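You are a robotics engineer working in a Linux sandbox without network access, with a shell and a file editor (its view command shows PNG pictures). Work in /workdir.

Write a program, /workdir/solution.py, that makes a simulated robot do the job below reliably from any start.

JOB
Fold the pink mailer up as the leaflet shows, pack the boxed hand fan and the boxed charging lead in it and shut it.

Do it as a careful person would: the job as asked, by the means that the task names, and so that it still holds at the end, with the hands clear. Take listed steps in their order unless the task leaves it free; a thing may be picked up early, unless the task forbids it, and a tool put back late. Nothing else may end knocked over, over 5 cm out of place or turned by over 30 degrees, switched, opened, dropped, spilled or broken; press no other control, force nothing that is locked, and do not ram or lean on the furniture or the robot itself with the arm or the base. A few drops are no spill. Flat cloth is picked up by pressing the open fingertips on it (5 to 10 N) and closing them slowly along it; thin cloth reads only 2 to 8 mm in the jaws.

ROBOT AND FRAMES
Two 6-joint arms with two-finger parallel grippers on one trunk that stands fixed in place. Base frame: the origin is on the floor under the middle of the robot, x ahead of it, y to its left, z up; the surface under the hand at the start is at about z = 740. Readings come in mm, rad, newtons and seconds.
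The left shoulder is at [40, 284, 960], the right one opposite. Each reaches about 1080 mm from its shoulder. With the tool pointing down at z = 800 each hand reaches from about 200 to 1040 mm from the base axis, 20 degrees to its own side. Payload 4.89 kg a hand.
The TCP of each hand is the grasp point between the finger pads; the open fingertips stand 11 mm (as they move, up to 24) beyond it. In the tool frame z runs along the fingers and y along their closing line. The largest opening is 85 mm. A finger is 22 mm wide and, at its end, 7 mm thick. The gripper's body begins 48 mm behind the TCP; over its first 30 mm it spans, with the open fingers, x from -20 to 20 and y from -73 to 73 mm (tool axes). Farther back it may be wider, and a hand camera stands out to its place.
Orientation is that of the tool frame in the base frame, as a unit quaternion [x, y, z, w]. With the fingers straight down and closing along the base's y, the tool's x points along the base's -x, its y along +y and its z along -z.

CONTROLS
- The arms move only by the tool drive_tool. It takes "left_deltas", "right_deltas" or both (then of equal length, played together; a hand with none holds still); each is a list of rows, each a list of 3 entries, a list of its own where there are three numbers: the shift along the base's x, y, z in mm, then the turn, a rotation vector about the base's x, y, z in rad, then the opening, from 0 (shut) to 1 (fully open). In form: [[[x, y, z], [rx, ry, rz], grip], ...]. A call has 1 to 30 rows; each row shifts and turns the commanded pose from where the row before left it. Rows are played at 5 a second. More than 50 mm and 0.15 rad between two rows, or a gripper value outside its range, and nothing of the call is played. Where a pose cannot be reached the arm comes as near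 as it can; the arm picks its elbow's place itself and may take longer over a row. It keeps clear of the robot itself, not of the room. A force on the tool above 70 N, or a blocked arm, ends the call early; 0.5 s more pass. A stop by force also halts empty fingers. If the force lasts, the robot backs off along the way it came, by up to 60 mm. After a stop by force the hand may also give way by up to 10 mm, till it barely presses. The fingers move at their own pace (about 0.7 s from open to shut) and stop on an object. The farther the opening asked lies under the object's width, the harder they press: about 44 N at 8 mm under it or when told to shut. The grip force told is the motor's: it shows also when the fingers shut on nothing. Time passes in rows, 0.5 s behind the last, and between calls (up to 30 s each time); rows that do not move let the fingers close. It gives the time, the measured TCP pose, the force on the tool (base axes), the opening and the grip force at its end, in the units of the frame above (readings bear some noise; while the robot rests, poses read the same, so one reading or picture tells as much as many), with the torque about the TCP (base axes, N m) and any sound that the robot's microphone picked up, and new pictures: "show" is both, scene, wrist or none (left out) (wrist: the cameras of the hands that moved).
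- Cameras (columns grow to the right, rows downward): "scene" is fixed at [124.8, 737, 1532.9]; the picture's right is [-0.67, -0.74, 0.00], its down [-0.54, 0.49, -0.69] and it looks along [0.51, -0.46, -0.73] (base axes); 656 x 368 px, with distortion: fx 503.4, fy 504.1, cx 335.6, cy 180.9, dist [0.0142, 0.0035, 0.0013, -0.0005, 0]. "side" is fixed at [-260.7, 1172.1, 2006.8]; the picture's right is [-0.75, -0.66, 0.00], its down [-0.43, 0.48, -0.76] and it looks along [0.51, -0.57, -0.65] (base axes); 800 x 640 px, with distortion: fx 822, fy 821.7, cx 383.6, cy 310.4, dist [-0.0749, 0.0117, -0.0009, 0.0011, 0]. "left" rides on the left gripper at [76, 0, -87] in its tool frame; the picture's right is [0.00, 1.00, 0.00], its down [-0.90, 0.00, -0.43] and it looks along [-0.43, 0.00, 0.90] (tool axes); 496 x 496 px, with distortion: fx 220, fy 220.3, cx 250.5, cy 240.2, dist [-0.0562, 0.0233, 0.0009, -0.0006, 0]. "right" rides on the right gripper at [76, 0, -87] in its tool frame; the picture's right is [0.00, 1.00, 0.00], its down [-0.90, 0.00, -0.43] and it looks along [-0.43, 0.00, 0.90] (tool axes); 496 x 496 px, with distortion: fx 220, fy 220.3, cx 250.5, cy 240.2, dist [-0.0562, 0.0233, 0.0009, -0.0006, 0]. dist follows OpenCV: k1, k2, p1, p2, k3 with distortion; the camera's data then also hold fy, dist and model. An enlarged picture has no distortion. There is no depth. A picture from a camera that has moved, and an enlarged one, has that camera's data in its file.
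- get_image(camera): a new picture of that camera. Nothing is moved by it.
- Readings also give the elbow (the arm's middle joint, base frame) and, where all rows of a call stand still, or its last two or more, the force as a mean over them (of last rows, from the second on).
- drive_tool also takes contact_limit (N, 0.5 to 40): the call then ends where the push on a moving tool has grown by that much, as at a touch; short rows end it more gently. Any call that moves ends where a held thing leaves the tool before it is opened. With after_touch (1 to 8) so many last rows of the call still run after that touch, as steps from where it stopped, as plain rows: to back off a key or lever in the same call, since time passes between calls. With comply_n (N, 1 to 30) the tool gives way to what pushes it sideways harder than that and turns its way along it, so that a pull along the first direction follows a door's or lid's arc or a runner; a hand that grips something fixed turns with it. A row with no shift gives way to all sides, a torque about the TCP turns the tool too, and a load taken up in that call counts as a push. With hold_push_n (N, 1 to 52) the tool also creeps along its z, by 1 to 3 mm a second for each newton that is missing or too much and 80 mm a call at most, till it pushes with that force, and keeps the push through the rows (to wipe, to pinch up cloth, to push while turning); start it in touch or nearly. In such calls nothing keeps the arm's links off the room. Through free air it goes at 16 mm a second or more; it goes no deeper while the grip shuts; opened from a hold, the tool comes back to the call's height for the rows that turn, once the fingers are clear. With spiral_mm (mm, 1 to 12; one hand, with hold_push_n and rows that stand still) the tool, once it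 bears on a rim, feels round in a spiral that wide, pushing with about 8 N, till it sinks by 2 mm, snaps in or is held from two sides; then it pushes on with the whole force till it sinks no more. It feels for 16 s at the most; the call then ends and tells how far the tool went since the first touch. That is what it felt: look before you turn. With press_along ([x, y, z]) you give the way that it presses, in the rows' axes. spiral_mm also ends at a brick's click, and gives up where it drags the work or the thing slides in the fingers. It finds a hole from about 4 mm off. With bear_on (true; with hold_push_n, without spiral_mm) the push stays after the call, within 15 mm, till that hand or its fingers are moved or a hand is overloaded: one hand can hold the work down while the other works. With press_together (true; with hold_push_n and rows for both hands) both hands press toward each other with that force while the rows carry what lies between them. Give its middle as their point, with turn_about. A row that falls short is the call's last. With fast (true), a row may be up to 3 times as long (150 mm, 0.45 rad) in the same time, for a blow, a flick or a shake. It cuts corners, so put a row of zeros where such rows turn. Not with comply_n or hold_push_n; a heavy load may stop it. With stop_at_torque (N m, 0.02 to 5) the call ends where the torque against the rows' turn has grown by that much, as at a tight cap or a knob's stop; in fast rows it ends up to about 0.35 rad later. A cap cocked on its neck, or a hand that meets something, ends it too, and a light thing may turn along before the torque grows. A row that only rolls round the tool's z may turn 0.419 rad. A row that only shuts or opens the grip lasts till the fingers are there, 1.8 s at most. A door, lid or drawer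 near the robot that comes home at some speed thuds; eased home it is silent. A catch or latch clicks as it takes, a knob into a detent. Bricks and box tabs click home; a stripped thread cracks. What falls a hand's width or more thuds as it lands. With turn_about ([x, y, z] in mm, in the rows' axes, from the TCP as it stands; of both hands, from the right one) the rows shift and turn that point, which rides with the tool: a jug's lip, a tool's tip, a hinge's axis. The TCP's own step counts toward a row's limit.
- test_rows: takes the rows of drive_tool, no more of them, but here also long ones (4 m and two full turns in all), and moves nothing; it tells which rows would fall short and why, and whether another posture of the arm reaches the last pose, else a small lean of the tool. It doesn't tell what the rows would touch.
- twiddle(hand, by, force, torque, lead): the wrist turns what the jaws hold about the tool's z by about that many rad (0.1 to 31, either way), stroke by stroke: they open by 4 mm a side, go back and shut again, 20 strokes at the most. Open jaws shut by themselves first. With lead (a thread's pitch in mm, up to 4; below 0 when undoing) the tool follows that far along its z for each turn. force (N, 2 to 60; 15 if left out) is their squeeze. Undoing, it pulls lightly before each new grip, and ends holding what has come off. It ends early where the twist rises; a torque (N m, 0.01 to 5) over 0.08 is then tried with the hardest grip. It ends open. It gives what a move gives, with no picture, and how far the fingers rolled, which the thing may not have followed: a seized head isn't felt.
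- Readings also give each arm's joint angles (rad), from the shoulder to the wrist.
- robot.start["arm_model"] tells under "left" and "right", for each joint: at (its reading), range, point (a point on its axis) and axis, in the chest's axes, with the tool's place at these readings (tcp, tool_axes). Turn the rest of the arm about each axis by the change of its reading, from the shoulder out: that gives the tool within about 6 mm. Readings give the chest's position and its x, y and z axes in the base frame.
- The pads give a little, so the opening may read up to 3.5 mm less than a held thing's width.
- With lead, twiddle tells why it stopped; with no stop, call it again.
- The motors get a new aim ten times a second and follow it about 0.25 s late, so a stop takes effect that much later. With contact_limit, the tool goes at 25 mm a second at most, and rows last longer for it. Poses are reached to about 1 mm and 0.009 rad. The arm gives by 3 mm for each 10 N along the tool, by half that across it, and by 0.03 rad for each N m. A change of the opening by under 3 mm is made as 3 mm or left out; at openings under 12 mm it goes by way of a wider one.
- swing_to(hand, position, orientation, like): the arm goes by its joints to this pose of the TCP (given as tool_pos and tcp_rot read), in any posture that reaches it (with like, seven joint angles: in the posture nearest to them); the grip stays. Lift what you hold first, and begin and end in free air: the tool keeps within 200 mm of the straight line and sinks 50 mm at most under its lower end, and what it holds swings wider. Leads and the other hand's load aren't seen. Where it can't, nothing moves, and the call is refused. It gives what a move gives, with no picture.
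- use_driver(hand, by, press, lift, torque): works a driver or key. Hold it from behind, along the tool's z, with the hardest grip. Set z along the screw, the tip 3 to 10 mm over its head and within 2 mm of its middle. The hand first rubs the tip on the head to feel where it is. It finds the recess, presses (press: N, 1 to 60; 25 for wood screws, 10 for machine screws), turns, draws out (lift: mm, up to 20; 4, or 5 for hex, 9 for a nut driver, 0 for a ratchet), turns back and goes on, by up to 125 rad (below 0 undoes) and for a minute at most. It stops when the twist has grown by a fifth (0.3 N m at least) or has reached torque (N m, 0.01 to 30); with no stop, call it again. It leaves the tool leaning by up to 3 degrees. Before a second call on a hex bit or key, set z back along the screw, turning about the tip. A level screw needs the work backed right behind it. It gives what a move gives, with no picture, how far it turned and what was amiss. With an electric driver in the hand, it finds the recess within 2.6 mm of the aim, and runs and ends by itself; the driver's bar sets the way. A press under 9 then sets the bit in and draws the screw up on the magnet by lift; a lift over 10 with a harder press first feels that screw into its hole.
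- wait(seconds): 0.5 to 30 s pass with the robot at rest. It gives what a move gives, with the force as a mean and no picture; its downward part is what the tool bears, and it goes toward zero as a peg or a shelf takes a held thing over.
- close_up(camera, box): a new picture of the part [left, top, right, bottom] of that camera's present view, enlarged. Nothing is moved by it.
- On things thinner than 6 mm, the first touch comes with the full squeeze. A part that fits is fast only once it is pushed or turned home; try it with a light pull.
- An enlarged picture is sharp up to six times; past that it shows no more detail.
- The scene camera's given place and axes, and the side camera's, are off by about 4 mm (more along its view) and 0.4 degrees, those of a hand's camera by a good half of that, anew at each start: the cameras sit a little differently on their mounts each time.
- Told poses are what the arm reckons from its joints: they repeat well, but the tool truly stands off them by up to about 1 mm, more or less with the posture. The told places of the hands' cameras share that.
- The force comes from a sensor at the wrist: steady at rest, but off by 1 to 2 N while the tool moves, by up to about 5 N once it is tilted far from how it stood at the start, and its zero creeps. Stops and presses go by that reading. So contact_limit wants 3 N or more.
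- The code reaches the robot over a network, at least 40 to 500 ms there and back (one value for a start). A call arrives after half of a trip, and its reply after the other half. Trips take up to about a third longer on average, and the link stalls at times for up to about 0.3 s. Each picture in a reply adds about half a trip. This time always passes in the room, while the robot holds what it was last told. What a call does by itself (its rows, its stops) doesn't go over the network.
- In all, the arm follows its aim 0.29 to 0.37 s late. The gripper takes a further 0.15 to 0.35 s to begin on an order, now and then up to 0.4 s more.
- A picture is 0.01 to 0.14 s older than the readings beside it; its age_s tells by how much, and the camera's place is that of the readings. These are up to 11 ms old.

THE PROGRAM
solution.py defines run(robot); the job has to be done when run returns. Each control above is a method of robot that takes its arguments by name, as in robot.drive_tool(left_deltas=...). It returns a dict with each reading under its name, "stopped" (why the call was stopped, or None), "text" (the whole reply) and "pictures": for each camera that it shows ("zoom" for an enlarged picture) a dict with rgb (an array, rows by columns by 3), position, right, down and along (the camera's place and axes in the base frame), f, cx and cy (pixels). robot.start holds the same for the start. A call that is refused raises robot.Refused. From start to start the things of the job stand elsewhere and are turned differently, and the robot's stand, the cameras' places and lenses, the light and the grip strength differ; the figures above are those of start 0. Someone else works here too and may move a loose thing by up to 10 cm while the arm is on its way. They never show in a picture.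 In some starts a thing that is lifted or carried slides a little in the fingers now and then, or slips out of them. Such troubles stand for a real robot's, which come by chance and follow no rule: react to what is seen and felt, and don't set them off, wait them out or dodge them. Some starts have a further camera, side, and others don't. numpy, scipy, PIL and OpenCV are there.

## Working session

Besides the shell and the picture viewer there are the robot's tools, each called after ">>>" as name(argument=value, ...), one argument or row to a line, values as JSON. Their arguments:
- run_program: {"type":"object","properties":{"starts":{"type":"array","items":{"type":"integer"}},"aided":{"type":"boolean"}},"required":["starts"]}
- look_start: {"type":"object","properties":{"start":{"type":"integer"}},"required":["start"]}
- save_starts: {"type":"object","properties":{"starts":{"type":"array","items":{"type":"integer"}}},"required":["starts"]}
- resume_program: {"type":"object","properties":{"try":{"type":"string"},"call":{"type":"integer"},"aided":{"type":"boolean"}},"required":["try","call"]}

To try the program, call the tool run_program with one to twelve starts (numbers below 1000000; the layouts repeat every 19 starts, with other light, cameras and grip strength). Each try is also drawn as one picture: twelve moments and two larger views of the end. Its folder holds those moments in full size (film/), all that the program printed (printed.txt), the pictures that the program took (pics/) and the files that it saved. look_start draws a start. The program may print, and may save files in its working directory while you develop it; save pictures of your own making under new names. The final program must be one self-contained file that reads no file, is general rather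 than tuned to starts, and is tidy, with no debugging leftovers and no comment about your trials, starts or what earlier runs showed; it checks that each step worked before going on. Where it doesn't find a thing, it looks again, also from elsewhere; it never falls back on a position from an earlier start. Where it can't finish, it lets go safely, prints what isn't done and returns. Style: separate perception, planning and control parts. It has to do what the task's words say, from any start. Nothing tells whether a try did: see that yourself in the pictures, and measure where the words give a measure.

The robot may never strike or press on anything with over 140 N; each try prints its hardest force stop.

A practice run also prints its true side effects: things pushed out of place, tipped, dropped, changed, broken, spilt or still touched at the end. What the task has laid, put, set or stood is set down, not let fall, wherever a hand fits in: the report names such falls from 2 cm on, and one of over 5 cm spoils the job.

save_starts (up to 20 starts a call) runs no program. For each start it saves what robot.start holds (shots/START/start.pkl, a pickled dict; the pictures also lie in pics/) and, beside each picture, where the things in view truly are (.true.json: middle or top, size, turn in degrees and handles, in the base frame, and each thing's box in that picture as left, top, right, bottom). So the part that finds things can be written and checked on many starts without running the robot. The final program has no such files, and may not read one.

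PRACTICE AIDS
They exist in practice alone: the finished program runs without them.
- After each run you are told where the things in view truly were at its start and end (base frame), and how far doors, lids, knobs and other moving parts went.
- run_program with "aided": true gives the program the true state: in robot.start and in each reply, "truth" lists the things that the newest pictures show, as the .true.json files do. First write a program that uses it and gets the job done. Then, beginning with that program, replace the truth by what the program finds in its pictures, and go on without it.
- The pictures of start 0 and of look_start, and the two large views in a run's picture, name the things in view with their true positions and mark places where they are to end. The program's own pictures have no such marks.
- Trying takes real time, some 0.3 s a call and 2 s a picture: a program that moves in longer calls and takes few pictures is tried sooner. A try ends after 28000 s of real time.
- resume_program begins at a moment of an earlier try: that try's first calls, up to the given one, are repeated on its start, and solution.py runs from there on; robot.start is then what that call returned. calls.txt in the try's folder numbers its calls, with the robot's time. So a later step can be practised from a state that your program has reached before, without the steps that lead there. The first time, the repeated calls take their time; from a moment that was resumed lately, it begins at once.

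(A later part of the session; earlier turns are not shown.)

```bash
cd /workdir; ls; ls dev; ls runs | tail -5; cat dev/lib0.py
```

```text
dev
pics
runs
shots
solution.py
start0
camlib.py
e1.py
e2.py
e3.py
e4.py
fake.py
ik.py
last.sh
lib0.py
mont.py
r.py
s1.py
s2.py
s3.py
s4.py
s5.py
034_start5
035_start5
036_start5
037_start5
038_start5
import numpy as np, json, pickle
from scipy.spatial.transform import Rotation as Rot
np.set_printoptions(precision=1, suppress=True, linewidth=200)
def unit(v):
    v=np.asarray(v,float); return v/np.linalg.norm(v)
def axes(z,x):
    z=unit(z); x=np.asarray(x,float); x=unit(x-z*(x@z)); return np.column_stack([x,np.cross(z,x),z])
LOG=open('log.txt','w')
def log(*a):
    print(*a,file=LOG); LOG.flush()
class Bot:
    def __init__(s,robot):
        s.r=robot; s.last=robot.start; s.cmd={}; s.T={}; s.cams={}; s.told={}; s.moved=['left','right']; s.slips=0
        s.note(robot.start)
        if 'left_tool_pos' not in s.last: s.last=robot.wait(seconds=0.5)
        for h in ('left','right'):
            p,R=s.pose(h); s.cmd[h]=[p,R,min(1,max(0,s.last[h+'_finger_gap']/85))]
    def note(s,o):
        s.now={t['name'].replace('pink mailer','m'):t for t in o.get('truth') or []}
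        s.T.update(s.now)
        for c,p in o.get('pictures',{}).items(): s.cams[c]=p
    def ang(s,full=False):
        m=s.T['m']; D={''.join(w[0] for w in n.split()[1:]).upper():t['now'] for n,t in sorted(s.T.items()) if n.startswith('m ') and 'now' in t}
        out=[f'{k}={v:.0f}' for k,v in D.items() if abs(v-(0 if full else s.told.get(k,0)))>=1.5]
        for o in out: s.told[o.split('=')[0]]=D[o.split('=')[0]]
        q=np.array([*m['centre'],m['yaw'],m['tilt']])
        if full or np.abs(q-s.told.get('m',0)).max()>1.5: s.told['m']=q; out.append(f'm{q}')
        return ' '.join(out)
    def pose(s,h):
        return np.array(s.last[h+'_tool_pos'],float),Rot.from_quat(s.last[h+'_tcp_rot']).as_matrix()
    def force(s,h): return np.array(s.last[h+'_wrist_force'],float)
    def zoom(s,cam,p,size):
        if cam in ('left','right'):
            t,R=s.pose(cam); pos=t+R@[76,0,-87]; A=np.array([R@[0,1,0],R@[-0.9027,0,-0.43],R@[-0.43,0,0.9027]]); f,cx,cy=220,248,248; W,H=496,496
        else:
            if cam not in s.cams: s.note(s.r.get_image(camera=cam))
            c=s.cams[cam]; pos=c['position']; A=np.array([c['right'],c['down'],c['along']]); f,cx,cy=c['f'],c['cx'],c['cy']; H,W=c['rgb'].shape[:2]
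        v=A@(np.asarray(p)-pos); u,w,r=cx+f*v[0]/v[2],cy+f*v[1]/v[2],f*size/2/v[2]
        o=s.r.close_up(camera=cam,box=[int(max(0,u-r)),int(max(0,w-r*H/W)),int(min(W,u+r)),int(min(H,w+r*H/W))]); s.note(o); return o
    def path(s,step=40,astep=0.12,show=None,opts={},**goals):
        W={h:[] for h in goals}; cur={h:list(s.cmd[h]) for h in goals}
        for i in range(max(len(v) for v in goals.values())):
            n=1; G={}
            for h,v in goals.items():
                p,R,g=v[min(i,len(v)-1)]
                p0,R0,g0=cur[h]; p=p0 if p is None else np.asarray(p,float); R=R0 if R is None else R; g=g0 if g is None else g
                rv=Rot.from_matrix(R@R0.T).as_rotvec(); G[h]=(p0,R0,p-p0,rv,g); cur[h]=[p,R,g]
                n=max(n,int(np.ceil(np.linalg.norm(p-p0)/step)),int(np.ceil(np.linalg.norm(rv)/astep)))
            for h,(p0,R0,d,rv,g) in G.items(): W[h]+=[[p0+d*k/n,Rot.from_rotvec(rv*k/n).as_matrix()@R0,float(g)] for k in range(1,n+1)]
        n=len(W[h]); k=0; s.moved=list(goals)
        while k<n:
            kw={}
            for h in W:
                w=[s.cmd[h]]+W[h][k:k+30]
                kw[h+'_deltas']=[[(c[0]-a[0]).tolist(),Rot.from_matrix(c[1]@a[1].T).as_rotvec().tolist(),c[2]] for a,c in zip(w,w[1:])]; s.cmd[h]=list(w[-1])
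            if show and k+30>=n: kw['show']=show
            s.last=s.r.drive_tool(**kw,**opts); s.note(s.last); st=str(s.last['stopped'])
            ex={k:v for k,v in s.last.items() if not k.startswith(('left_','right_','chest','left joints','right joints','stopped in')) and k not in('stops so far','text','time','truth','pictures') and v is not None}
            if ex and 'as much as was asked' not in st: log('   !',str(ex)[:100])
            if any('out of reach' in k or 'leant' in k for k in ex) or 'blocked' in st or 'passed its limit' in st: raise RuntimeError('fault')
            if s.last['stopped'] or 'hold_push_n' in opts:
                for h in W: s.cmd[h][:2]=s.pose(h)
            s.slips=s.slips+1 if 'held thing' in st else 0
            if s.slips>3: raise RuntimeError('slips')
            if 'held thing' in st:
                r=k+int(st.split('row ')[1].split()[0].strip(':'))-1
                return s.path(step,astep,show,opts,**{h:[tuple(x) for x in W[h][r:]] for h in W})
            if s.last['stopped']: break
            k+=30
        return s.last
    def move(s,step=40,astep=0.12,show=None,opts={},**goals):
        return s.path(step,astep,show,opts,**{h:[v] for h,v in goals.items()})
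def tipz(g): return 11+np.sqrt(57.5**2-(37-42.5*(1-g))**2)-44
sin=lambda d:np.sin(np.radians(d)); cos=lambda d:np.cos(np.radians(d))
class Fr:
    def __init__(s,b):
        m=b.T['m']; s.M=Rot.from_euler('z',m['yaw'],degrees=True).as_matrix(); s.c=np.array(m['centre'],float); s.c[2]=740
    def __call__(s,p,R,g,pt=None):
        R=s.M@R; pt=[0,0,tipz(g)] if pt is None else pt
        return (s.c+s.M@np.asarray(p,float)-R@np.asarray(pt,float),R,g)
    def w(s,p): return s.c+s.M@np.asarray(p,float)
    def at(s,b,h,pt=None):
        p,R=b.pose(h); pt=[0,0,tipz(b.cmd[h][2])] if pt is None else pt
        return s.M.T@(p+R@np.asarray(pt,float)-s.c)
    def rep(s,b,tag,pt=None,ptr=None):
        log(f"{b.last['time']:.1f} {tag}",*[f"{h[0].upper()}{s.at(b,h,pt).round()}{(s.M.T@b.force(h)).round().astype(int)}".replace('.','') for h in b.moved],b.ang(tag.endswith('!')))

HAND={-1:'left',1:'right'}
def tool(d,cam): return axes(-np.asarray(d,float),cam)
def go(b,h,wps,**k): return b.path(**{h:list(wps)},**k)
def sync(b,h):
    p,R=b.pose(h)
    if np.linalg.norm(p-b.cmd[h][0])>1.0: b.cmd[h][:2]=p,R
def rise(b,h,dz,v=(0,0,1)):
    go(b,h,[(b.cmd[h][0]+np.array(v)*dz,None,None)]); sync(b,h)
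def wait(b,t): b.last=b.r.wait(seconds=t); b.note(b.last)
def bear(b,h,n): go(b,h,[(None,None,None)]*5,opts=dict(hold_push_n=n,bear_on=True,press_along=[0,0,-1]))
def snap(b,F,p=(0,30,60),size=600,cam='side'): b.zoom(cam,F.w(p),size)
```

```bash
cd /workdir/dev; for f in s1.py s2.py s3.py s4.py s5.py r.py; do echo "#### $f"; cat $f; done
```

```text
#### s1.py
def lean(s,t,cam=1): return tool([s*sin(t),0,cos(t)],[s*cam,0,0])
def hold(b,F,s,X,Y,t,n=35):
    h=HAND[s]; R=lean(s,t)
    go(b,h,[F([X,Y,110],R,1),F([X,Y,5+11*sin(t)],R,1)]); bear(b,h,n)
def front(b):
    F=Fr(b); X=-40; R=tool([0,-sin(3),cos(3)],[-1,0,0])
    b.move(left=F([X,-105,110],R,1),right=F([50,75,110],lean(1,25),1))
    hold(b,F,1,50,75,25); F=Fr(b); F.rep(b,'hold')
    R,A=pry1(b,F,'left',[X,-140.5,0],[0,-1,0],[-1,0,0],(74,),45); F=Fr(b)
    P=lambda a,r,dz=0:F([X,-66.5-r*cos(a)-1.5*sin(a),1.5+r*sin(a)-1.5*cos(a)-dz],R,1,A)
    go(b,'left',[P(a,72,12) for a in (12,12,22,33,45)]+[P(60,73,14),P(75,74,17),P(90,55)]+[P(a,58) for a in (105,120,130,137,145,155)])
    wait(b,8); F.rep(b,'bent',A)
    go(b,'left',[P(a,58) for a in (135,120,105,90,75)]); F.rep(b,'back',A)
def grab_front(b,h,X):
    F=Fr(b); R=lean(np.sign(X),0)
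    go(b,h,[F([X,-66.5,52],R,0.6)]); go(b,h,[F([X,-66.5,48],R,0)]+[(None,None,0)]*3); F.rep(b,'pinch'); return F,R
def relocate(b,goal,yaw):
    F,R=grab_front(b,'left',-40)
    rise(b,'right',120); go(b,'right',[F([250,75,150],lean(1,25),0)])
    G=Fr(b); G.c[:2]=goal; G.M=Rot.from_euler('z',yaw,degrees=True).as_matrix()
    go(b,'left',[F([-40,-66.5,52],R,0),G([-40,-66.5,52],R,0)],step=15,astep=0.06); G.rep(b,'moved')
#### s2.py
def letgo(b,h):
    go(b,h,[(b.cmd[h][0]-[0,0,4],None,None)]+[(None,None,0.5)]*4); rise(b,h,70)
def back(b):
    F=Fr(b); X=-40
    b.move(left=F([X,300,100],tool([0,0,1],[-1,0,0]),1),right=F([215,0,110],lean(1,20),1))
    hold(b,F,1,215,0,20); F=Fr(b); F.rep(b,'hold')
    R=tool([0,sin(3),cos(3)],[-1,0,0]); A=[0,42.5*np.sign(R[1,1]),11]; h='left'
    Q=lambda o,z:F([X,340+o,z],R,1,A)
    go(b,h,[Q(7,40),Q(7,10),Q(7,4)])
    go(b,h,[Q(7,-4)],step=0.5,opts=dict(contact_limit=3)); z=F.at(b,h,A)[2]-0.7
    go(b,h,[Q(-3,z)],step=2); F.rep(b,'in',A)
    P=lambda e,r=267,dz=0:F([X,66.5+r*cos(e),1.5+r*sin(e)-dz],R,1,A)
    go(b,h,[P(2,270,1.5),P(5,268.5,1.5),P(9,266,1.5),P(13,263,1.5),P(17,260,1.5),P(18,257,1.5)]); F.rep(b,'pry',A)
    go(b,h,[Q(8,70),Q(8,10),Q(7,2)]); F.rep(b,'free',A)
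    go(b,h,[Q(-2,1)],step=3); F.rep(b,'in',A)
    for es in (((4,269,7),(9,268,7),(15,267,7),(22,267,7)),((30,267,7),(38,268,8),(46,269,10)),((55,270,13),(65,271,16),(75,271,20)),((85,271,20),(95,271,20),(105,250,0),(115,240,0))):
        go(b,h,[P(*e) for e in es]); F.rep(b,f'el{es[-1][0]}',A)
def back2(b):
    F=Fr(b); X=-40; h='left'
    def P(e,r,t,g):
        R=tool([0,sin(t),cos(t)],[-1,0,0])
        return F([X,66.5+r*cos(e)+1.5*sin(e),1.5+r*sin(e)-1.5*cos(e)],R,g,[0,42.5*g*np.sign(R[1,1]),tipz(g)])
    for es in (((125,245,20,1),(135,245,40,1)),((135,245,40,.75),(135,245,40,.5),(135,245,40,.25),(135,245,40,0),(135,245,40,0)),((131,160,40,0),(127,90,40,0),(127,58,40,0)),((135,58,40,0),(140,58,40,0)),((145,58,40,0),(151,58,40,0),(157,58,40,0))):
        go(b,h,[P(*e) for e in es]); F.rep(b,f'el{es[-1][0]}')
    for t in (8,): wait(b,t); F.rep(b,f'w{t}')
    go(b,h,[P(e,58,40,0) for e in (130,115,100,85,70)]); F.rep(b,'free'); rise(b,h,150,F.M@[-1,0.2,0.5])
#### s3.py
def ears(b,s):
    F=Fr(b); h=HAND[s]; R=lean(s,42)
    def W(e,X,Y,z=15): return F([s*X,e*Y,z],R,0)
    for e in (1,-1):
        go(b,h,[W(e,195,122,40),W(e,150,122)])
        go(b,h,[W(e,152,68),W(e,148,42)],step=20); F.rep(b,f'ear{e}')
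        go(b,h,[W(e,138,30),W(e,125,24),W(e,110,22),W(e,92,20)],step=20); F.rep(b,f'ear{e}')
        go(b,h,[W(e,140,10,20),W(e,195,5,40)])
    R1=tool([s*sin(10),-sin(8),1],[s,0,0]); g=0.86
    go(b,h,[F([s*200,4,42],R1,g)]+[(None,None,g)]*3); F.rep(b,'ready')
    go(b,h,[F([s*110,4,42],R1,g)],step=10); F.rep(b,'half')
    go(b,h,[F([s*58,4,42],R1,g)],step=10); F.rep(b,'swept')
    wait(b,6); F.rep(b,'w')
    go(b,h,[(None,None,0)]*5)
    go(b,h,[F([s*58,-20,110],R1,0),F([s*200,-30,110],R1,0)]); F.rep(b,'free')
def nudge(b,s):
    F=Fr(b); h=HAND[s]; R=tool([s*sin(10),-sin(25),1],[s,0,0])
    go(b,h,[F([s*95,-115,110],R,0),F([s*60,-115,50],R,0)])
    go(b,h,[F([s*60,-75,50],R,0)],step=10); F.rep(b,'nudge')
    go(b,h,[F([s*60,-95,50],R,0),F([s*95,-115,110],R,0)]); F.rep(b,'nudged')
def lidpose(F,bw,l,p,R,g):
    """p,R in the standing lid's frame: origin on the lid hinge, axes as the box's when the lid is upright"""
    M=Rot.from_euler('x',bw+l-90,degrees=True).as_matrix()
    return F(np.array([0,66.5+74.5*cos(bw),1.5+74.5*sin(bw)])+M@p,M@R,g)
def upright(b,s):
    F=Fr(b); h=HAND[s]; R=lean(s,45)
    P=lambda bw,l,g,o=0:lidpose(F,bw,l,[s*(130+o),0,74+o],R,g)
    go(b,h,[P(72,11,1,70),P(72,11,1,10)]); F.rep(b,'around')
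    go(b,h,[P(78,11,.7,3),P(82,11,.4),P(84,11,.2),P(85,11,0)]+[P(85,11,0)]*4); F.rep(b,f'pinched {b.last[h+"_finger_gap"]}')
    for bw,l in ((89,0),(90,-15),(90,-28)):
        go(b,h,[P(bw,l,0)]); F.rep(b,f'{bw} {l}')
    wait(b,5); F.rep(b,'w')
    go(b,h,[P(91,-6,0)]); F.rep(b,'back')
    go(b,h,[P(91,-6,.6)]*5+[P(91,-6,.6,70)]); F.rep(b,'free!')
def swap(b,s):
    F=Fr(b); hold(b,F,-s,-s*215,0,20); rise(b,HAND[s],60); go(b,HAND[s],[F([s*225,40,70],lean(s,35),0)]*3)
#### s4.py
def pry1(b,F,h,edge,out,cam,links,top):
    out=np.array(out,float); up=np.array([0,0,1.]); edge=np.array(edge,float)
    R=tool(out*sin(3)+up*cos(3),cam); A=[0,42.5*np.sign(R[:,1]@out),11]
    P=lambda o,z:F(edge+out*o+up*z,R,1,A)
    go(b,h,[P(7,70),P(7,10),P(7,4)])
    go(b,h,[P(7,-4)],step=0.5,opts=dict(contact_limit=3)); z=F.at(b,h,A)[2]-0.7
    go(b,h,[P(-2,z)],step=2); o=-2
    f=(F.M.T@b.force(h))@out; o-=np.clip((13-f)/3,0,4); go(b,h,[P(o,z)]); F.rep(b,f'in {f:.0f}',A,A); o+=3
    def E(t):
        a=t/len(links)*np.arange(1,len(links)+1); L=np.array(links)
        return P(o+L@cos(a)-L.sum()+1.5*sin(t)-3*cos(t),z+0.4+1.5+L@sin(a)-1.5*cos(t)-3*sin(t))
    go(b,h,[E(t) for t in np.linspace(0,top,int(top/9)+1)[1:]]); F.rep(b,'pry',A,A)
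    go(b,h,[P(8,sum(links)*sin(top)),P(8,10),P(7,4)]); F.rep(b,'free',A,A)
    return R,A
def side_up(b,s):
    F=Fr(b); h=HAND[s]
    R,A=pry1(b,F,h,[s*262,0,0],[s,0,0],[0,-1,0],(6.8,72),54); sg=np.sign(A[1])
    P=lambda e,dz,t=3,g=1:F([s*(108.3+146*cos(e)),0,1.5+146*sin(e)-dz],tool([s*sin(t),0,cos(t)],[0,-1,0]),g,[0,sg*42.5*g,tipz(g)])
    go(b,h,[P(e,15) for e in (8,14,20,30,40,50)]+[P(60,18,3,.8),P(70,18,3,.7),P(80,20,6,.6),P(90,20,9,.5),P(100,20,12,.5)]); F.rep(b,'up')
    go(b,h,[P(e,16,12,.5) for e in (90,75,60,45)]+[F([s*205,0,150],R,.7)]); F.rep(b,'rest')
def roll(b,s):
    F=Fr(b); h=HAND[s]; Y=-4
    def tl(t): return tool([s*sin(t),0,cos(t)],[0,-1,0])
    sg=np.sign(s*tl(0)[0,1])
    def W(o,t,i,tilt,g,d=50):
        th=o+t+i; x=108.3+75*cos(o)+6.8*cos(o+t)+d*cos(th)+1.5*sin(th); z=1.5+75*sin(o)+6.8*sin(o+t)+d*sin(th)-1.5*cos(th)
        return F([s*x,Y,z],tl(tilt),g,[0,-sg*(42.5*g+5),tipz(g)])
    g=0.7
    go(b,h,[F([s*270,Y,150],tl(10),g),F([s*270,Y,80],tl(40),g),W(34,2,11,45,g)])
    for st in (((55,10,25,35,g),(75,15,30,30,g),(88,18,36,30,g)),((91,25,50,30,g),(91,35,65,25,g),(91,45,80,12,.6))):
        go(b,h,[W(*x) for x in st],step=15); F.rep(b,'roll')
def lock(b,s):
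    F=Fr(b); h=HAND[s]; Y=-4; R=tool([0,0,1],[0,-1,0]); sg=np.sign(s*R[0,1])
    O=lambda g,z:F([s*110.5,Y,z],R,g,[0,sg*42.5*g,tipz(g)])
    go(b,h,[O(g,z) for g,z in ((.5,42),(.42,34),(.42,24),(.42,14))for _ in range(2)]); F.rep(b,'down')
    go(b,h,[O(g,14) for g in (.32,.22,.14) for _ in range(3)]); F.rep(b,f'shut {b.last[h+"_finger_gap"]} {b.last[h+"_gripper_force"]}')
    go(b,h,[F([s*104.9,Y,14],R,0)]*4); F.rep(b,f'sq {b.last[h+"_finger_gap"]}')
    go(b,h,[F([s*104.9,Y,14],R,.12)]*4); F.rep(b,f'ease {b.last[h+"_finger_gap"]} {b.last[h+"_gripper_force"]}')
    for z in (8,5,2,-1,-4):
        go(b,h,[F([s*104.9,Y,z],R,.12)]*2); F.rep(b,f'z{z}')
        if b.force(h)[2]>25: break
    go(b,h,[(None,None,0)]*4); F.rep(b,f'sq {b.last[h+"_finger_gap"]}')
    go(b,h,[(None,None,.25)]*4); F.rep(b,'open')
    go(b,h,[F([s*104.9,Y,20],R,.25)]*2); F.rep(b,'up')
#### s5.py
def pick(b,name,width,z):
    t=b.T[name]; a=t['yaw']; x=np.array([cos(a),sin(a),0]); x*=-np.sign(x[1]) or 1; R=tool([0,0,1],x); c=np.array(t['centre'],float); g=width/85
    P=lambda zz,gg:(np.array([c[0],c[1],740+zz+tipz(g)]),R,gg)
    go(b,'right',[P(140,1),P(z,1)]); go(b,'right',[P(z,g-.15)]*7); log('gap',b.last['right_finger_gap'],b.last['right_gripper_force'])
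    for dz in (8,40,120):
        go(b,'right',[P(z+dz,g-.15)]*4,step=15); log('load',b.last.get('right_mean force'),b.last['right_moment'],b.last['right_finger_gap'],b.T[name]['centre'],b.T[name]['tilt'])
    return g
def pack(b):
    h='right'; F=Fr(b); go(b,'left',[F([-230,-20,150],tool([0,0,1],[0,-1,0]),1)])
    g=pick(b,'boxed charging lead',45,4); R=lean(1,0); pt=[0,0,tipz(g)]
    go(b,h,[F([200,-20,125],R,g-.15,pt),F([0,-5,125],R,g-.15,pt),F([0,0,90],R,g-.15,pt),F([0,0,7.5],R,g-.15,pt)]); F.rep(b,'lead in')
    go(b,h,[(None,None,g+.1)]*4); rise(b,h,85); F.rep(b,'out'); R2=tool([0,0,1],[0,-1,0])
    go(b,h,[F([0,-30,100],R,.6),F([0,-41,100],R2,.6),F([0,-41,8],R2,.6)]); go(b,h,[F([0,-1,8],R2,.6)],step=10); F.rep(b,'pushed')
    go(b,h,[F([0,-10,8],R2,.6),F([0,-20,125],R2,.6),F([200,-20,125],R2,1)]); log(b.T['boxed charging lead'])
def pack2(b):
    h='right'; R=lean(1,0)
    g=pick(b,'boxed hand fan',50,20); pt=[0,0,tipz(g)]; F=Fr(b); R3=tool([0,sin(12),cos(12)],[1,0,0])
    go(b,h,[F([270,-20,140],R,g-.15,pt),F([0,-10,140],R,g-.15,pt),F([0,-5,100],R,g-.15,pt),F([0,-13,54],R3,g-.15,pt),F([0,-17,46],R3,g-.15,pt)]); F.rep(b,'fan over')
    go(b,h,[F([0,-17,28.5],R3,g-.15,pt)],step=6); F.rep(b,'fan in')
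    go(b,h,[(None,None,g+.12)]*4); F.rep(b,'let go'); go(b,h,[F([0,-14,50],R3,g+.12,pt),F([0,-15,100],R,g+.12,pt)]); F.rep(b,'out!'); log(b.T['boxed charging lead']); log(b.T['boxed hand fan'])
def wingpose(F,s,l,w,g,back=0,t=25):
    M=Rot.from_euler('z',-s*w,degrees=True).as_matrix()
    return lidpose(F,89,l,np.array([s*96.4,0,0])+M@[s*(50+back*sin(t)),0,86+back*cos(t)],M@lean(s,t),g)
def wings(b):
    F=Fr(b); both=lambda *a,**k:b.path(**{HAND[s]:[wingpose(F,s,*x) for x in a] for s in (1,-1)},**k)
    b.path(**{HAND[s]:[F([s*180,-20,228],lean(s,25),.6)] for s in (1,-1)})
    both((-5,0,.6,75),(-5,0,.6,0)); F.rep(b,'around')
    both(*[(-5,0,0)]*5); F.rep(b,f'pinch {b.last["left_finger_gap"]} {b.last["right_finger_gap"]}')
    both(*[(-5,w,0) for w in range(12,97,12)]); F.rep(b,'folded')
    for ls in ((3,11,19,27),(35,42,47)): both(*[(l,96,0) for l in ls]); F.rep(b,f'l{ls[-1]}')
def tuck(b):
    F=Fr(b); h='right'; RL=tool([0,0,1],[0,-1,0])
    def P(l,tf,g,back=0):
        M=Rot.from_euler('x',tf,degrees=True).as_matrix()
        return lidpose(F,89,l,np.array([40,0,129])+M@[0,0,38+back],M@lean(1,0),g)
    b.path(left=[F([-105,-15,100],RL,.5)],right=[F([40,-20,300],lean(1,0),.6),P(-5,7,.6,60)])
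    b.path(left=[F([-105,-15,45],RL,.5)]+[F([-105,-15,45],RL,0)]*5,right=[P(-5,7,.6)]+[P(-5,7,0)]*5); F.rep(b,f'pinch {b.last["left_finger_gap"]} {b.last["right_finger_gap"]}')
    go(b,h,[P(-5-tf/11,tf,0) for tf in range(15,116,10)]); F.rep(b,'bent'); wait(b,5)
    go(b,h,[P(-8,tf,0) for tf in range(105,60,-10)]); F.rep(b,'back')
    b.path(left=[(None,None,.5)]*5+[F([-105,-15,110],RL,.5)],right=[P(-8,65,.4)]*5+[P(-8,65,.4,60)]); F.rep(b,'free')
    go(b,h,[F([180,-50,250],lean(1,25),.6)])
def cappose(F,l,tf,r=45,up=0,X=25):
    a=89+l; C=np.array([X,66.5+74.5*cos(89)+129*cos(a),76+129*sin(a)]); half=(180-tf)/2; m=a+tf+half
    z=np.array([0,cos(m),sin(m)]); g=2*(r*sin(half)+1.5*cos(half))/85
    return F(C+z*(r*cos(half)-1.5*sin(half)-up),tool(-z,[1,0,0]),g)
def shut(b):
    F=Fr(b); h='right'
    go(b,h,[wingpose(F,1,47,96,.2)]*5+[wingpose(F,1,47,96,.2,70)]); F.rep(b,'right off')
    p=wingpose(F,1,47,96,.2,70); go(b,h,[(p[0]+F.M@[90,0,30],None,None),F([150,-40,215],lean(1,0),.9),cappose(F,47,60,up=50),cappose(F,47,60)]); F.rep(b,'cap')
    p=wingpose(F,-1,47,96,.2,70); go(b,'left',[wingpose(F,-1,47,96,.2)]*5+[p,(p[0]+F.M@[-90,0,30],None,None)]); F.rep(b,'left off')
    snap(b,F,(0,0,80),450,'scene')
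    for st in (((47,70),(47,80),(48,90)),((49,100),(50,110)),((55,110),(60,110)),((66,108),)):
        go(b,h,[cappose(F,*x) for x in st for _ in range(2)]); F.rep(b,f'cap{st[-1]}')
    snap(b,F,(0,0,80),450,'scene')
    def Q(l,t):
        a=89+l; R=tool([0,-sin(t),cos(t)],[1,0,0]); return F([25,67.8+86*cos(a)+1.5*sin(a),76+86*sin(a)-1.5*cos(a)],R,1,[0,42.5*np.sign(R[1,1]),11])
    for st in (((66,20),(66,20),(72,15)),((80,10),(86,5)),((91,5),),((93,5),)):
        go(b,h,[Q(*x) for x in st for _ in range(2)]); F.rep(b,f'press{st[-1]}')
    wait(b,8); rise(b,h,100); F.rep(b,'done!'); wait(b,10); F.rep(b,'later')
    snap(b,F,(0,0,80),450,'scene')
#### r.py
def run(robot):
    b=Bot(robot); b.T.setdefault('boxed charging lead',{}); b.T.setdefault('boxed hand fan',dict(centre=[637,-173,758],yaw=29))
    F=Fr(b); go(b,'right',[F([200,-20,125],lean(1,0),1)])
    pack2(b); tuck(b); wings(b); shut(b)
```

```bash
cd /workdir/dev; for f in fake.py ik.py last.sh mont.py camlib.py; do echo "#### $f"; cat $f; done
```

```text
#### fake.py
"""kinematic dry run: joint limits, reach, hand-hand and hand-table clearance"""
import numpy as np, pickle, json, glob, sys, inspect
from scipy.spatial.transform import Rotation as Rot
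from scipy.spatial import cKDTree
from ik import ik
def tipz(g): return 11+np.sqrt(57.5**2-(37-42.5*(1-g))**2)-44
def slab(x,y,z,d=8):
    G=np.meshgrid(*[np.linspace(a,b,max(2,int(abs(b-a)/d)+1)) for a,b in (x,y,z)]); return np.stack([g.ravel() for g in G],1)
_c={}
def cloud(g):
    k=round(g,1)
    if k not in _c:
        t=tipz(k); h=42.5*k; P=[]
        for s in (1,-1):
            P+=[slab((-11,11),(s*h,s*(h+7)),(t,t-37)),slab((-11,11),(s*h,s*(h+13)),(t-6,t-40))]
            for u in np.linspace(0,1,7): P.append(slab((-15,15),(s*(h+3)*(1-u),s*((h+30)*(1-u)+u*(61+7*k))),(t-47-u*(40+12*k),)*2))
        P.append(slab((-19,19),(-17,17),(-48,-100)))
        a=np.linspace(0,6.28,20)
        for z in np.arange(-102,-200,-12): P.append(np.stack([38*np.cos(a),38*np.sin(a),0*a+z],1))
        P+=[slab((66,96),(-14,14),(-85,-114)),slab((-54,-31),(-20,20),(-83,-119))]
        _c[k]=np.vstack(P)
    return _c[k]
def segd(a,b,c,d):
    t=np.linspace(0,1,12)[:,None]; return np.linalg.norm((a+t*(b-a))[:,None]-(c+t*(d-c))[None],axis=2).min()
class Fake:
    class Refused(Exception): pass
    def __init__(s,n,pose=None,hands=None):
        s.start=pickle.load(open(f'/workdir/shots/{n}/start.pkl','rb')); T={}
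        for f in glob.glob(f'/workdir/shots/{n}/pics/*.true.json'):
            for t in json.load(open(f))['things']: T[t['name']]=t
        if pose: T['pink mailer']['centre'][:2]=pose[:2]; T['pink mailer']['yaw']=pose[2]
        s.T=T; s.start['truth']=list(T.values()); s.t=0; s.n=0; s.seen=set()
        s.H={h:[np.array(s.start[h+'_tool_pos']),Rot.from_quat(s.start[h+'_tcp_rot']).as_matrix(),1.] for h in ('left','right')}
    def reply(s,stop=None):
        o=dict(stopped=stop,text='',time=s.t,truth=list(s.T.values()),pictures={}); s.n+=1
        for h,(p,R,g) in s.H.items():
            q=ik(h,p,R)['q']
            o.update({h+'_tool_pos':p.tolist(),h+'_tcp_rot':Rot.from_matrix(R).as_quat().tolist(),h+'_wrist_force':[0,0,0],h+'_moment':[0,0,0],h+'_mean force':[0,0,0],h+'_finger_gap':85*g,h+'_gripper_force':0,h+'_joint angles':[q[0],q[1],0,*q[2:]]})
        return o
    def warn(s,kind,msg):
        st=[f'{f.function}:{f.lineno}' for f in inspect.stack() if 'solution' in f.filename and f.function not in('path','go','move','play','_play')][:2]
        if (kind,*st) not in s.seen: s.seen.add((kind,*st)); print('WARN',st,kind,msg)
    def check(s):
        C={};K={}
        for h,(p,R,g) in s.H.items():
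            o=K[h]=ik(h,p,R); q=o['q']; C[h]=cloud(g)@R.T+p
            if o['margin']<8: s.warn(h+' reach',round(o['margin']))
            if o['sing']<0.3: s.warn(h+' singular',round(o['sing'],2))
            if abs(q[5])>2.95: s.warn(h+' roll',q[5].round(2))
            if q[2]>2.75 or not -1.05<q[3]<4.65: s.warn(h+' elbow/wrist',q.round(2))
            if min(x[2] for x in o['pts'][2:])<740+75: s.warn(h+' wrist low',np.round(o['pts'][2:]).tolist())
            if C[h][:,2].min()<735: s.warn(h+' table',C[h][:,2].min().round())
        d=cKDTree(C['left']).query(C['right'])[0].min()
        if d<14: s.warn('hands',round(d))
        L,Rr=[K[h]['pts'][1:]+[s.H[h][0]-100*s.H[h][1][:,2]] for h in ('left','right')]
        d=min(segd(L[i],L[i+1],Rr[j],Rr[j+1]) for i in range(4) for j in range(4))
        if d<125: s.warn('arms',round(d))
    def drive_tool(s,left_deltas=None,right_deltas=None,show=None,**k):
        rows={h:r for h,r in (('left',left_deltas),('right',right_deltas)) if r}
        n=len(next(iter(rows.values()))); assert 1<=n<=30
        for i in range(n):
            for h,r in rows.items():
                d,rv,g=r[i]; assert np.linalg.norm(d)<=50.01 and np.linalg.norm(rv)<=0.1501 and 0<=g<=1
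                s.H[h]=[s.H[h][0]+d,Rot.from_rotvec(rv).as_matrix()@s.H[h][1],g]
            s.t+=0.2; s.check()
            if 'contact_limit' in k and any((cloud(s.H[h][2])@s.H[h][1].T+s.H[h][0])[:,2].min()<740 for h in rows): return s.reply('touch')
        s.t+=0.8; return s.reply()
    def wait(s,seconds): s.t+=seconds; return s.reply()
    def get_image(s,camera): o=s.reply(); o['pictures']={camera:s.start['pictures'][camera]}; return o
    def close_up(s,camera,box): return s.reply()
if __name__=='__main__':
    import os; os.chdir('/tmp'); sys.path.insert(0,'/workdir'); import solution
    r=Fake(int(sys.argv[1]),[float(x) for x in sys.argv[2:5]] or None); solution.run(r); print('dry run ok: t',round(r.t),'calls',r.n)
#### ik.py
import numpy as np
def ik(h,p,R):
    """returns dict(q=[q1,q2,q4,q5,q6,q7], margin mm, pts) for the start branch"""
    s=1 if h=='left' else -1; B=np.array([60,420*s,960.]); z=R[:,2]; W3=np.asarray(p)-242*z; d=W3-B
    r=np.hypot(d[0],d[1]); psi=np.arctan2(d[1],d[0])+s*np.arcsin(min(1,134/r))
    e=np.array([np.cos(psi),np.sin(psi),0]); n=np.array([-e[1],e[0],0]); up=np.array([0,0,1.])
    a5=np.cross(z,n); sing=np.linalg.norm(a5); a5/=sing; W2=W3-100*a5
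    rho,hh=(W2-B)@e,(W2-B)[2]; L=np.hypot(rho,hh); margin=816-L; L=min(L,816.5)
    q4=np.arccos(np.clip((L*L-425**2-392**2)/(2*425*392),-1,1)); q2=np.arctan2(rho,hh)-np.arctan2(392*np.sin(q4),425+392*np.cos(q4))
    q5=q2+q4+np.arctan2(a5[2],a5@e); q6=np.arccos(np.clip(-s*z@n,-1,1))
    x0=-a5; q7=np.arctan2(np.cross(x0,R[:,0])@(-z),x0@R[:,0])
    E=B+425*(np.sin(q2)*e+np.cos(q2)*up)
    return dict(q=np.array([-s*psi,q2,q4,q5,q6,q7]),margin=margin,sing=sing,pts=[B,E,W2+s*127*n,W2,W3])
if __name__=='__main__':
    import pickle; from scipy.spatial.transform import Rotation as Rot
    np.set_printoptions(precision=3,suppress=True)
    st=pickle.load(open('../shots/5/start.pkl','rb'))
    for h in ('left','right'):
        o=ik(h,st[h+'_tool_pos'],Rot.from_quat(st[h+'_tcp_rot']).as_matrix()); print(o['q'],st[h+'_joint angles'],o['pts'][1],st[h+'_elbow'])
#### last.sh
d=$(ls -d /workdir/runs/* | tail -1); echo $d; date
python3 - $d <<'P' | cut -c1-${W:-250}
import sys,re
d=sys.argv[1]; C=[(int(l.split()[0]),float(l.split()[1])) for l in open(d+'/calls.txt') if l[0].isdigit()]
for l in open(d+'/log.txt'):
    m=re.match(r'(\d+\.\d) ',l)
    if m: t=float(m[1]); l='#%d '%min(C,key=lambda c:abs(c[1]-t))[0]+l[m.end():]
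    print(re.sub(r'(?<=\d)\.0\b','',re.sub(r'\[ +','[',re.sub(' +',' ',l.rstrip()))))
P

fs=$(ls $d/pics/*.png | grep zoom); [ -n "$fs" ] && python3 /workdir/dev/mont.py /workdir/pics/a.png ${1:-3} ${2:-450} $fs
#### mont.py
import sys,glob
from PIL import Image, ImageDraw
# usage: mont.py out nx width files...
out,nx,w=sys.argv[1],int(sys.argv[2]),int(sys.argv[3]); fs=sys.argv[4:]
ims=[Image.open(f).convert('RGB') for f in fs]
ims=[im.resize((w,int(w*im.size[1]/im.size[0])),Image.LANCZOS) for im in ims]
rows=[ims[i:i+nx] for i in range(0,len(ims),nx)]
H=[max(i.size[1] for i in r) for r in rows]
M=Image.new('RGB',(w*nx,sum(H))); d=ImageDraw.Draw(M); k=0
for j,r in enumerate(rows):
    for i,im in enumerate(r):
        M.paste(im,(i*w,sum(H[:j]))); d.text((i*w+3,sum(H[:j])+3),fs[k].split('/')[-1][:-4],fill=(255,255,0)); k+=1
M.save(out)
#### camlib.py
import numpy as np, cv2, json
def load(f):
    c=json.load(open(f[:-4]+'.json')); c={k:(np.array(v) if isinstance(v,list) else v) for k,v in c.items()}
    c['rgb']=cv2.imread(f)[...,::-1].copy(); return c
def project(c,P):
    d=np.asarray(P,float)-c['position']; z=d@c['along']; x=d@c['right']/z; y=d@c['down']/z
    if c.get('dist') is not None:
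        k1,k2,p1,p2,k3=c['dist']; r=x*x+y*y; k=1+r*(k1+r*(k2+r*k3))
        x,y=x*k+2*p1*x*y+p2*(r+2*x*x),y*k+p1*(r+2*y*y)+2*p2*x*y
    return np.stack([c['cx']+c['f']*x,c['cy']+c.get('fy',c['f'])*y],-1)
def ortho(c,o,ex,ey,xr,yr,s):
    X,Y=np.meshgrid(np.arange(xr[0],xr[1],1/s),np.arange(yr[1],yr[0],-1/s))
    uv=project(c,np.asarray(o)+X[...,None]*np.asarray(ex)+Y[...,None]*np.asarray(ey)).astype(np.float32)
    return cv2.remap(c['rgb'],uv[...,0],uv[...,1],cv2.INTER_LINEAR),uv
def grid(im,xr,yr,s,d=20):
    im=im.copy(); o=im.copy()
    for x in range(int(np.ceil(xr[0]/d))*d,xr[1],d):
        u=int((x-xr[0])*s); cv2.line(o,(u,0),(u,im.shape[0]),(0,255,255),1)
    for y in range(int(np.ceil(yr[0]/d))*d,yr[1],d):
        v=int((yr[1]-y)*s); cv2.line(o,(0,v),(im.shape[1],v),(0,255,255),1)
    im=cv2.addWeighted(im,0.8,o,0.2,0)
    for x in range(int(np.ceil(xr[0]/d))*d,xr[1],d): cv2.putText(im,str(x),(int((x-xr[0])*s)-10,10),0,0.35,(255,255,0),1)
    for y in range(int(np.ceil(yr[0]/d))*d,yr[1],d): cv2.putText(im,str(y),(0,int((yr[1]-y)*s)+3),0,0.35,(255,255,0),1)
    return im
```

```bash
cd /workdir; ls runs/038_start5; tail -25 runs/038_start5/calls.txt | cut -c1-150
```

```text
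calls.txt
film
film.png
log.txt
pics
printed.txt
solution.py
146 339.2 s drive_tool
147 341.1 s drive_tool
148 345.6 s drive_tool
149 347.6 s drive_tool
150 349.0 s drive_tool
151 353.5 s drive_tool
152 355.1 s drive_tool
153 358.0 s drive_tool
154 360.4 s drive_tool
155 363.2 s drive_tool
156 364.3 s drive_tool
157 366.0 s drive_tool
158 371.0 s drive_tool
159 372.5 s drive_tool
160 374.7 s drive_tool
161 376.1 s drive_tool
162 377.8 s drive_tool
163 381.4 s drive_tool
164 383.3 s drive_tool
165 385.1 s drive_tool
166 389.2 s drive_tool
167 391.2 s drive_tool
168 393.0 s drive_tool
169 394.6 s drive_tool
170 394.9 s close_up
```

View /workdir/start0/pics/000_side.png

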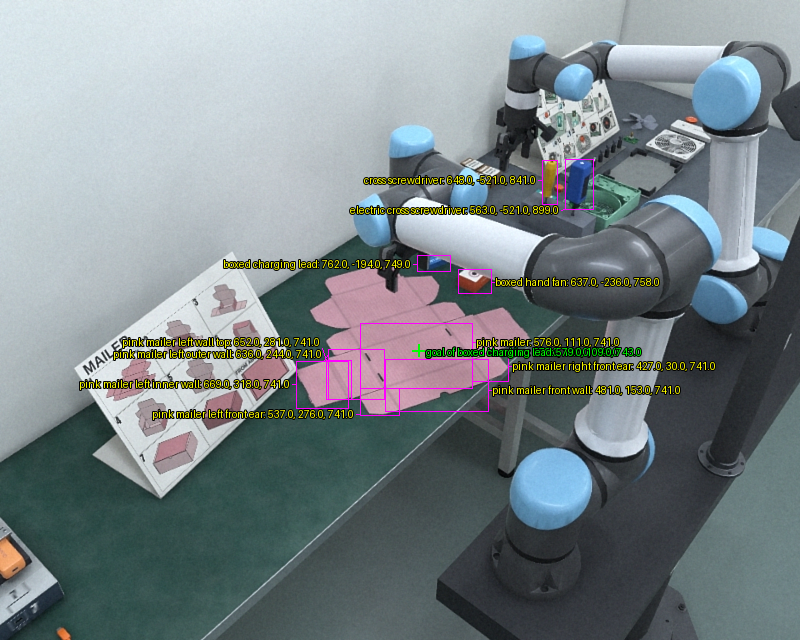

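```bash
cd /workdir/dev; cat lib0.py s[1-9].py r.py > ../solution.py; python3 fake.py 5 628 192 -90; echo; python3 fake.py 5 628 100 -90;  echo; python3 fake.py 5 660 60 -90
```

```text
WARN ['tuck:261', 'run:289'] right reach -9
WARN ['tuck:262', 'run:289'] right reach 3
WARN ['tuck:263', 'run:289'] right wrist low [[537.0, 78.0, 797.0], [446.0, 167.0, 797.0], [431.0, 152.0, 894.0]]
WARN ['tuck:264', 'run:289'] right wrist low [[516.0, 76.0, 813.0], [424.0, 163.0, 813.0], [413.0, 152.0, 912.0]]
WARN ['shut:275', 'run:289'] left elbow/wrist [0.1 0.9 2.6 4.7 1.7 0.1]
WARN ['shut:278', 'run:289'] left elbow/wrist [-0.3  0.8  2.7  4.8  1.3 -0. ]
WARN ['shut:283', 'run:289'] left elbow/wrist [-0.3  0.8  2.7  4.8  1.3 -0. ]
WARN ['rise:95', 'shut:284'] left elbow/wrist [-0.3  0.8  2.7  4.8  1.3 -0. ]
dry run ok: t 105 calls 40

WARN ['tuck:263', 'run:289'] right wrist low [[527.0, -26.0, 796.0], [446.0, 72.0, 796.0], [431.0, 60.0, 894.0]]
WARN ['tuck:264', 'run:289'] right wrist low [[507.0, -27.0, 813.0], [424.0, 69.0, 813.0], [413.0, 60.0, 912.0]]
dry run ok: t 105 calls 40

WARN ['tuck:263', 'run:289'] right wrist low [[550.0, -74.0, 796.0], [478.0, 30.0, 796.0], [463.0, 20.0, 894.0]]
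WARN ['tuck:264', 'run:289'] right wrist low [[530.0, -76.0, 812.0], [456.0, 27.0, 812.0], [445.0, 20.0, 912.0]]
dry run ok: t 105 calls 40
```

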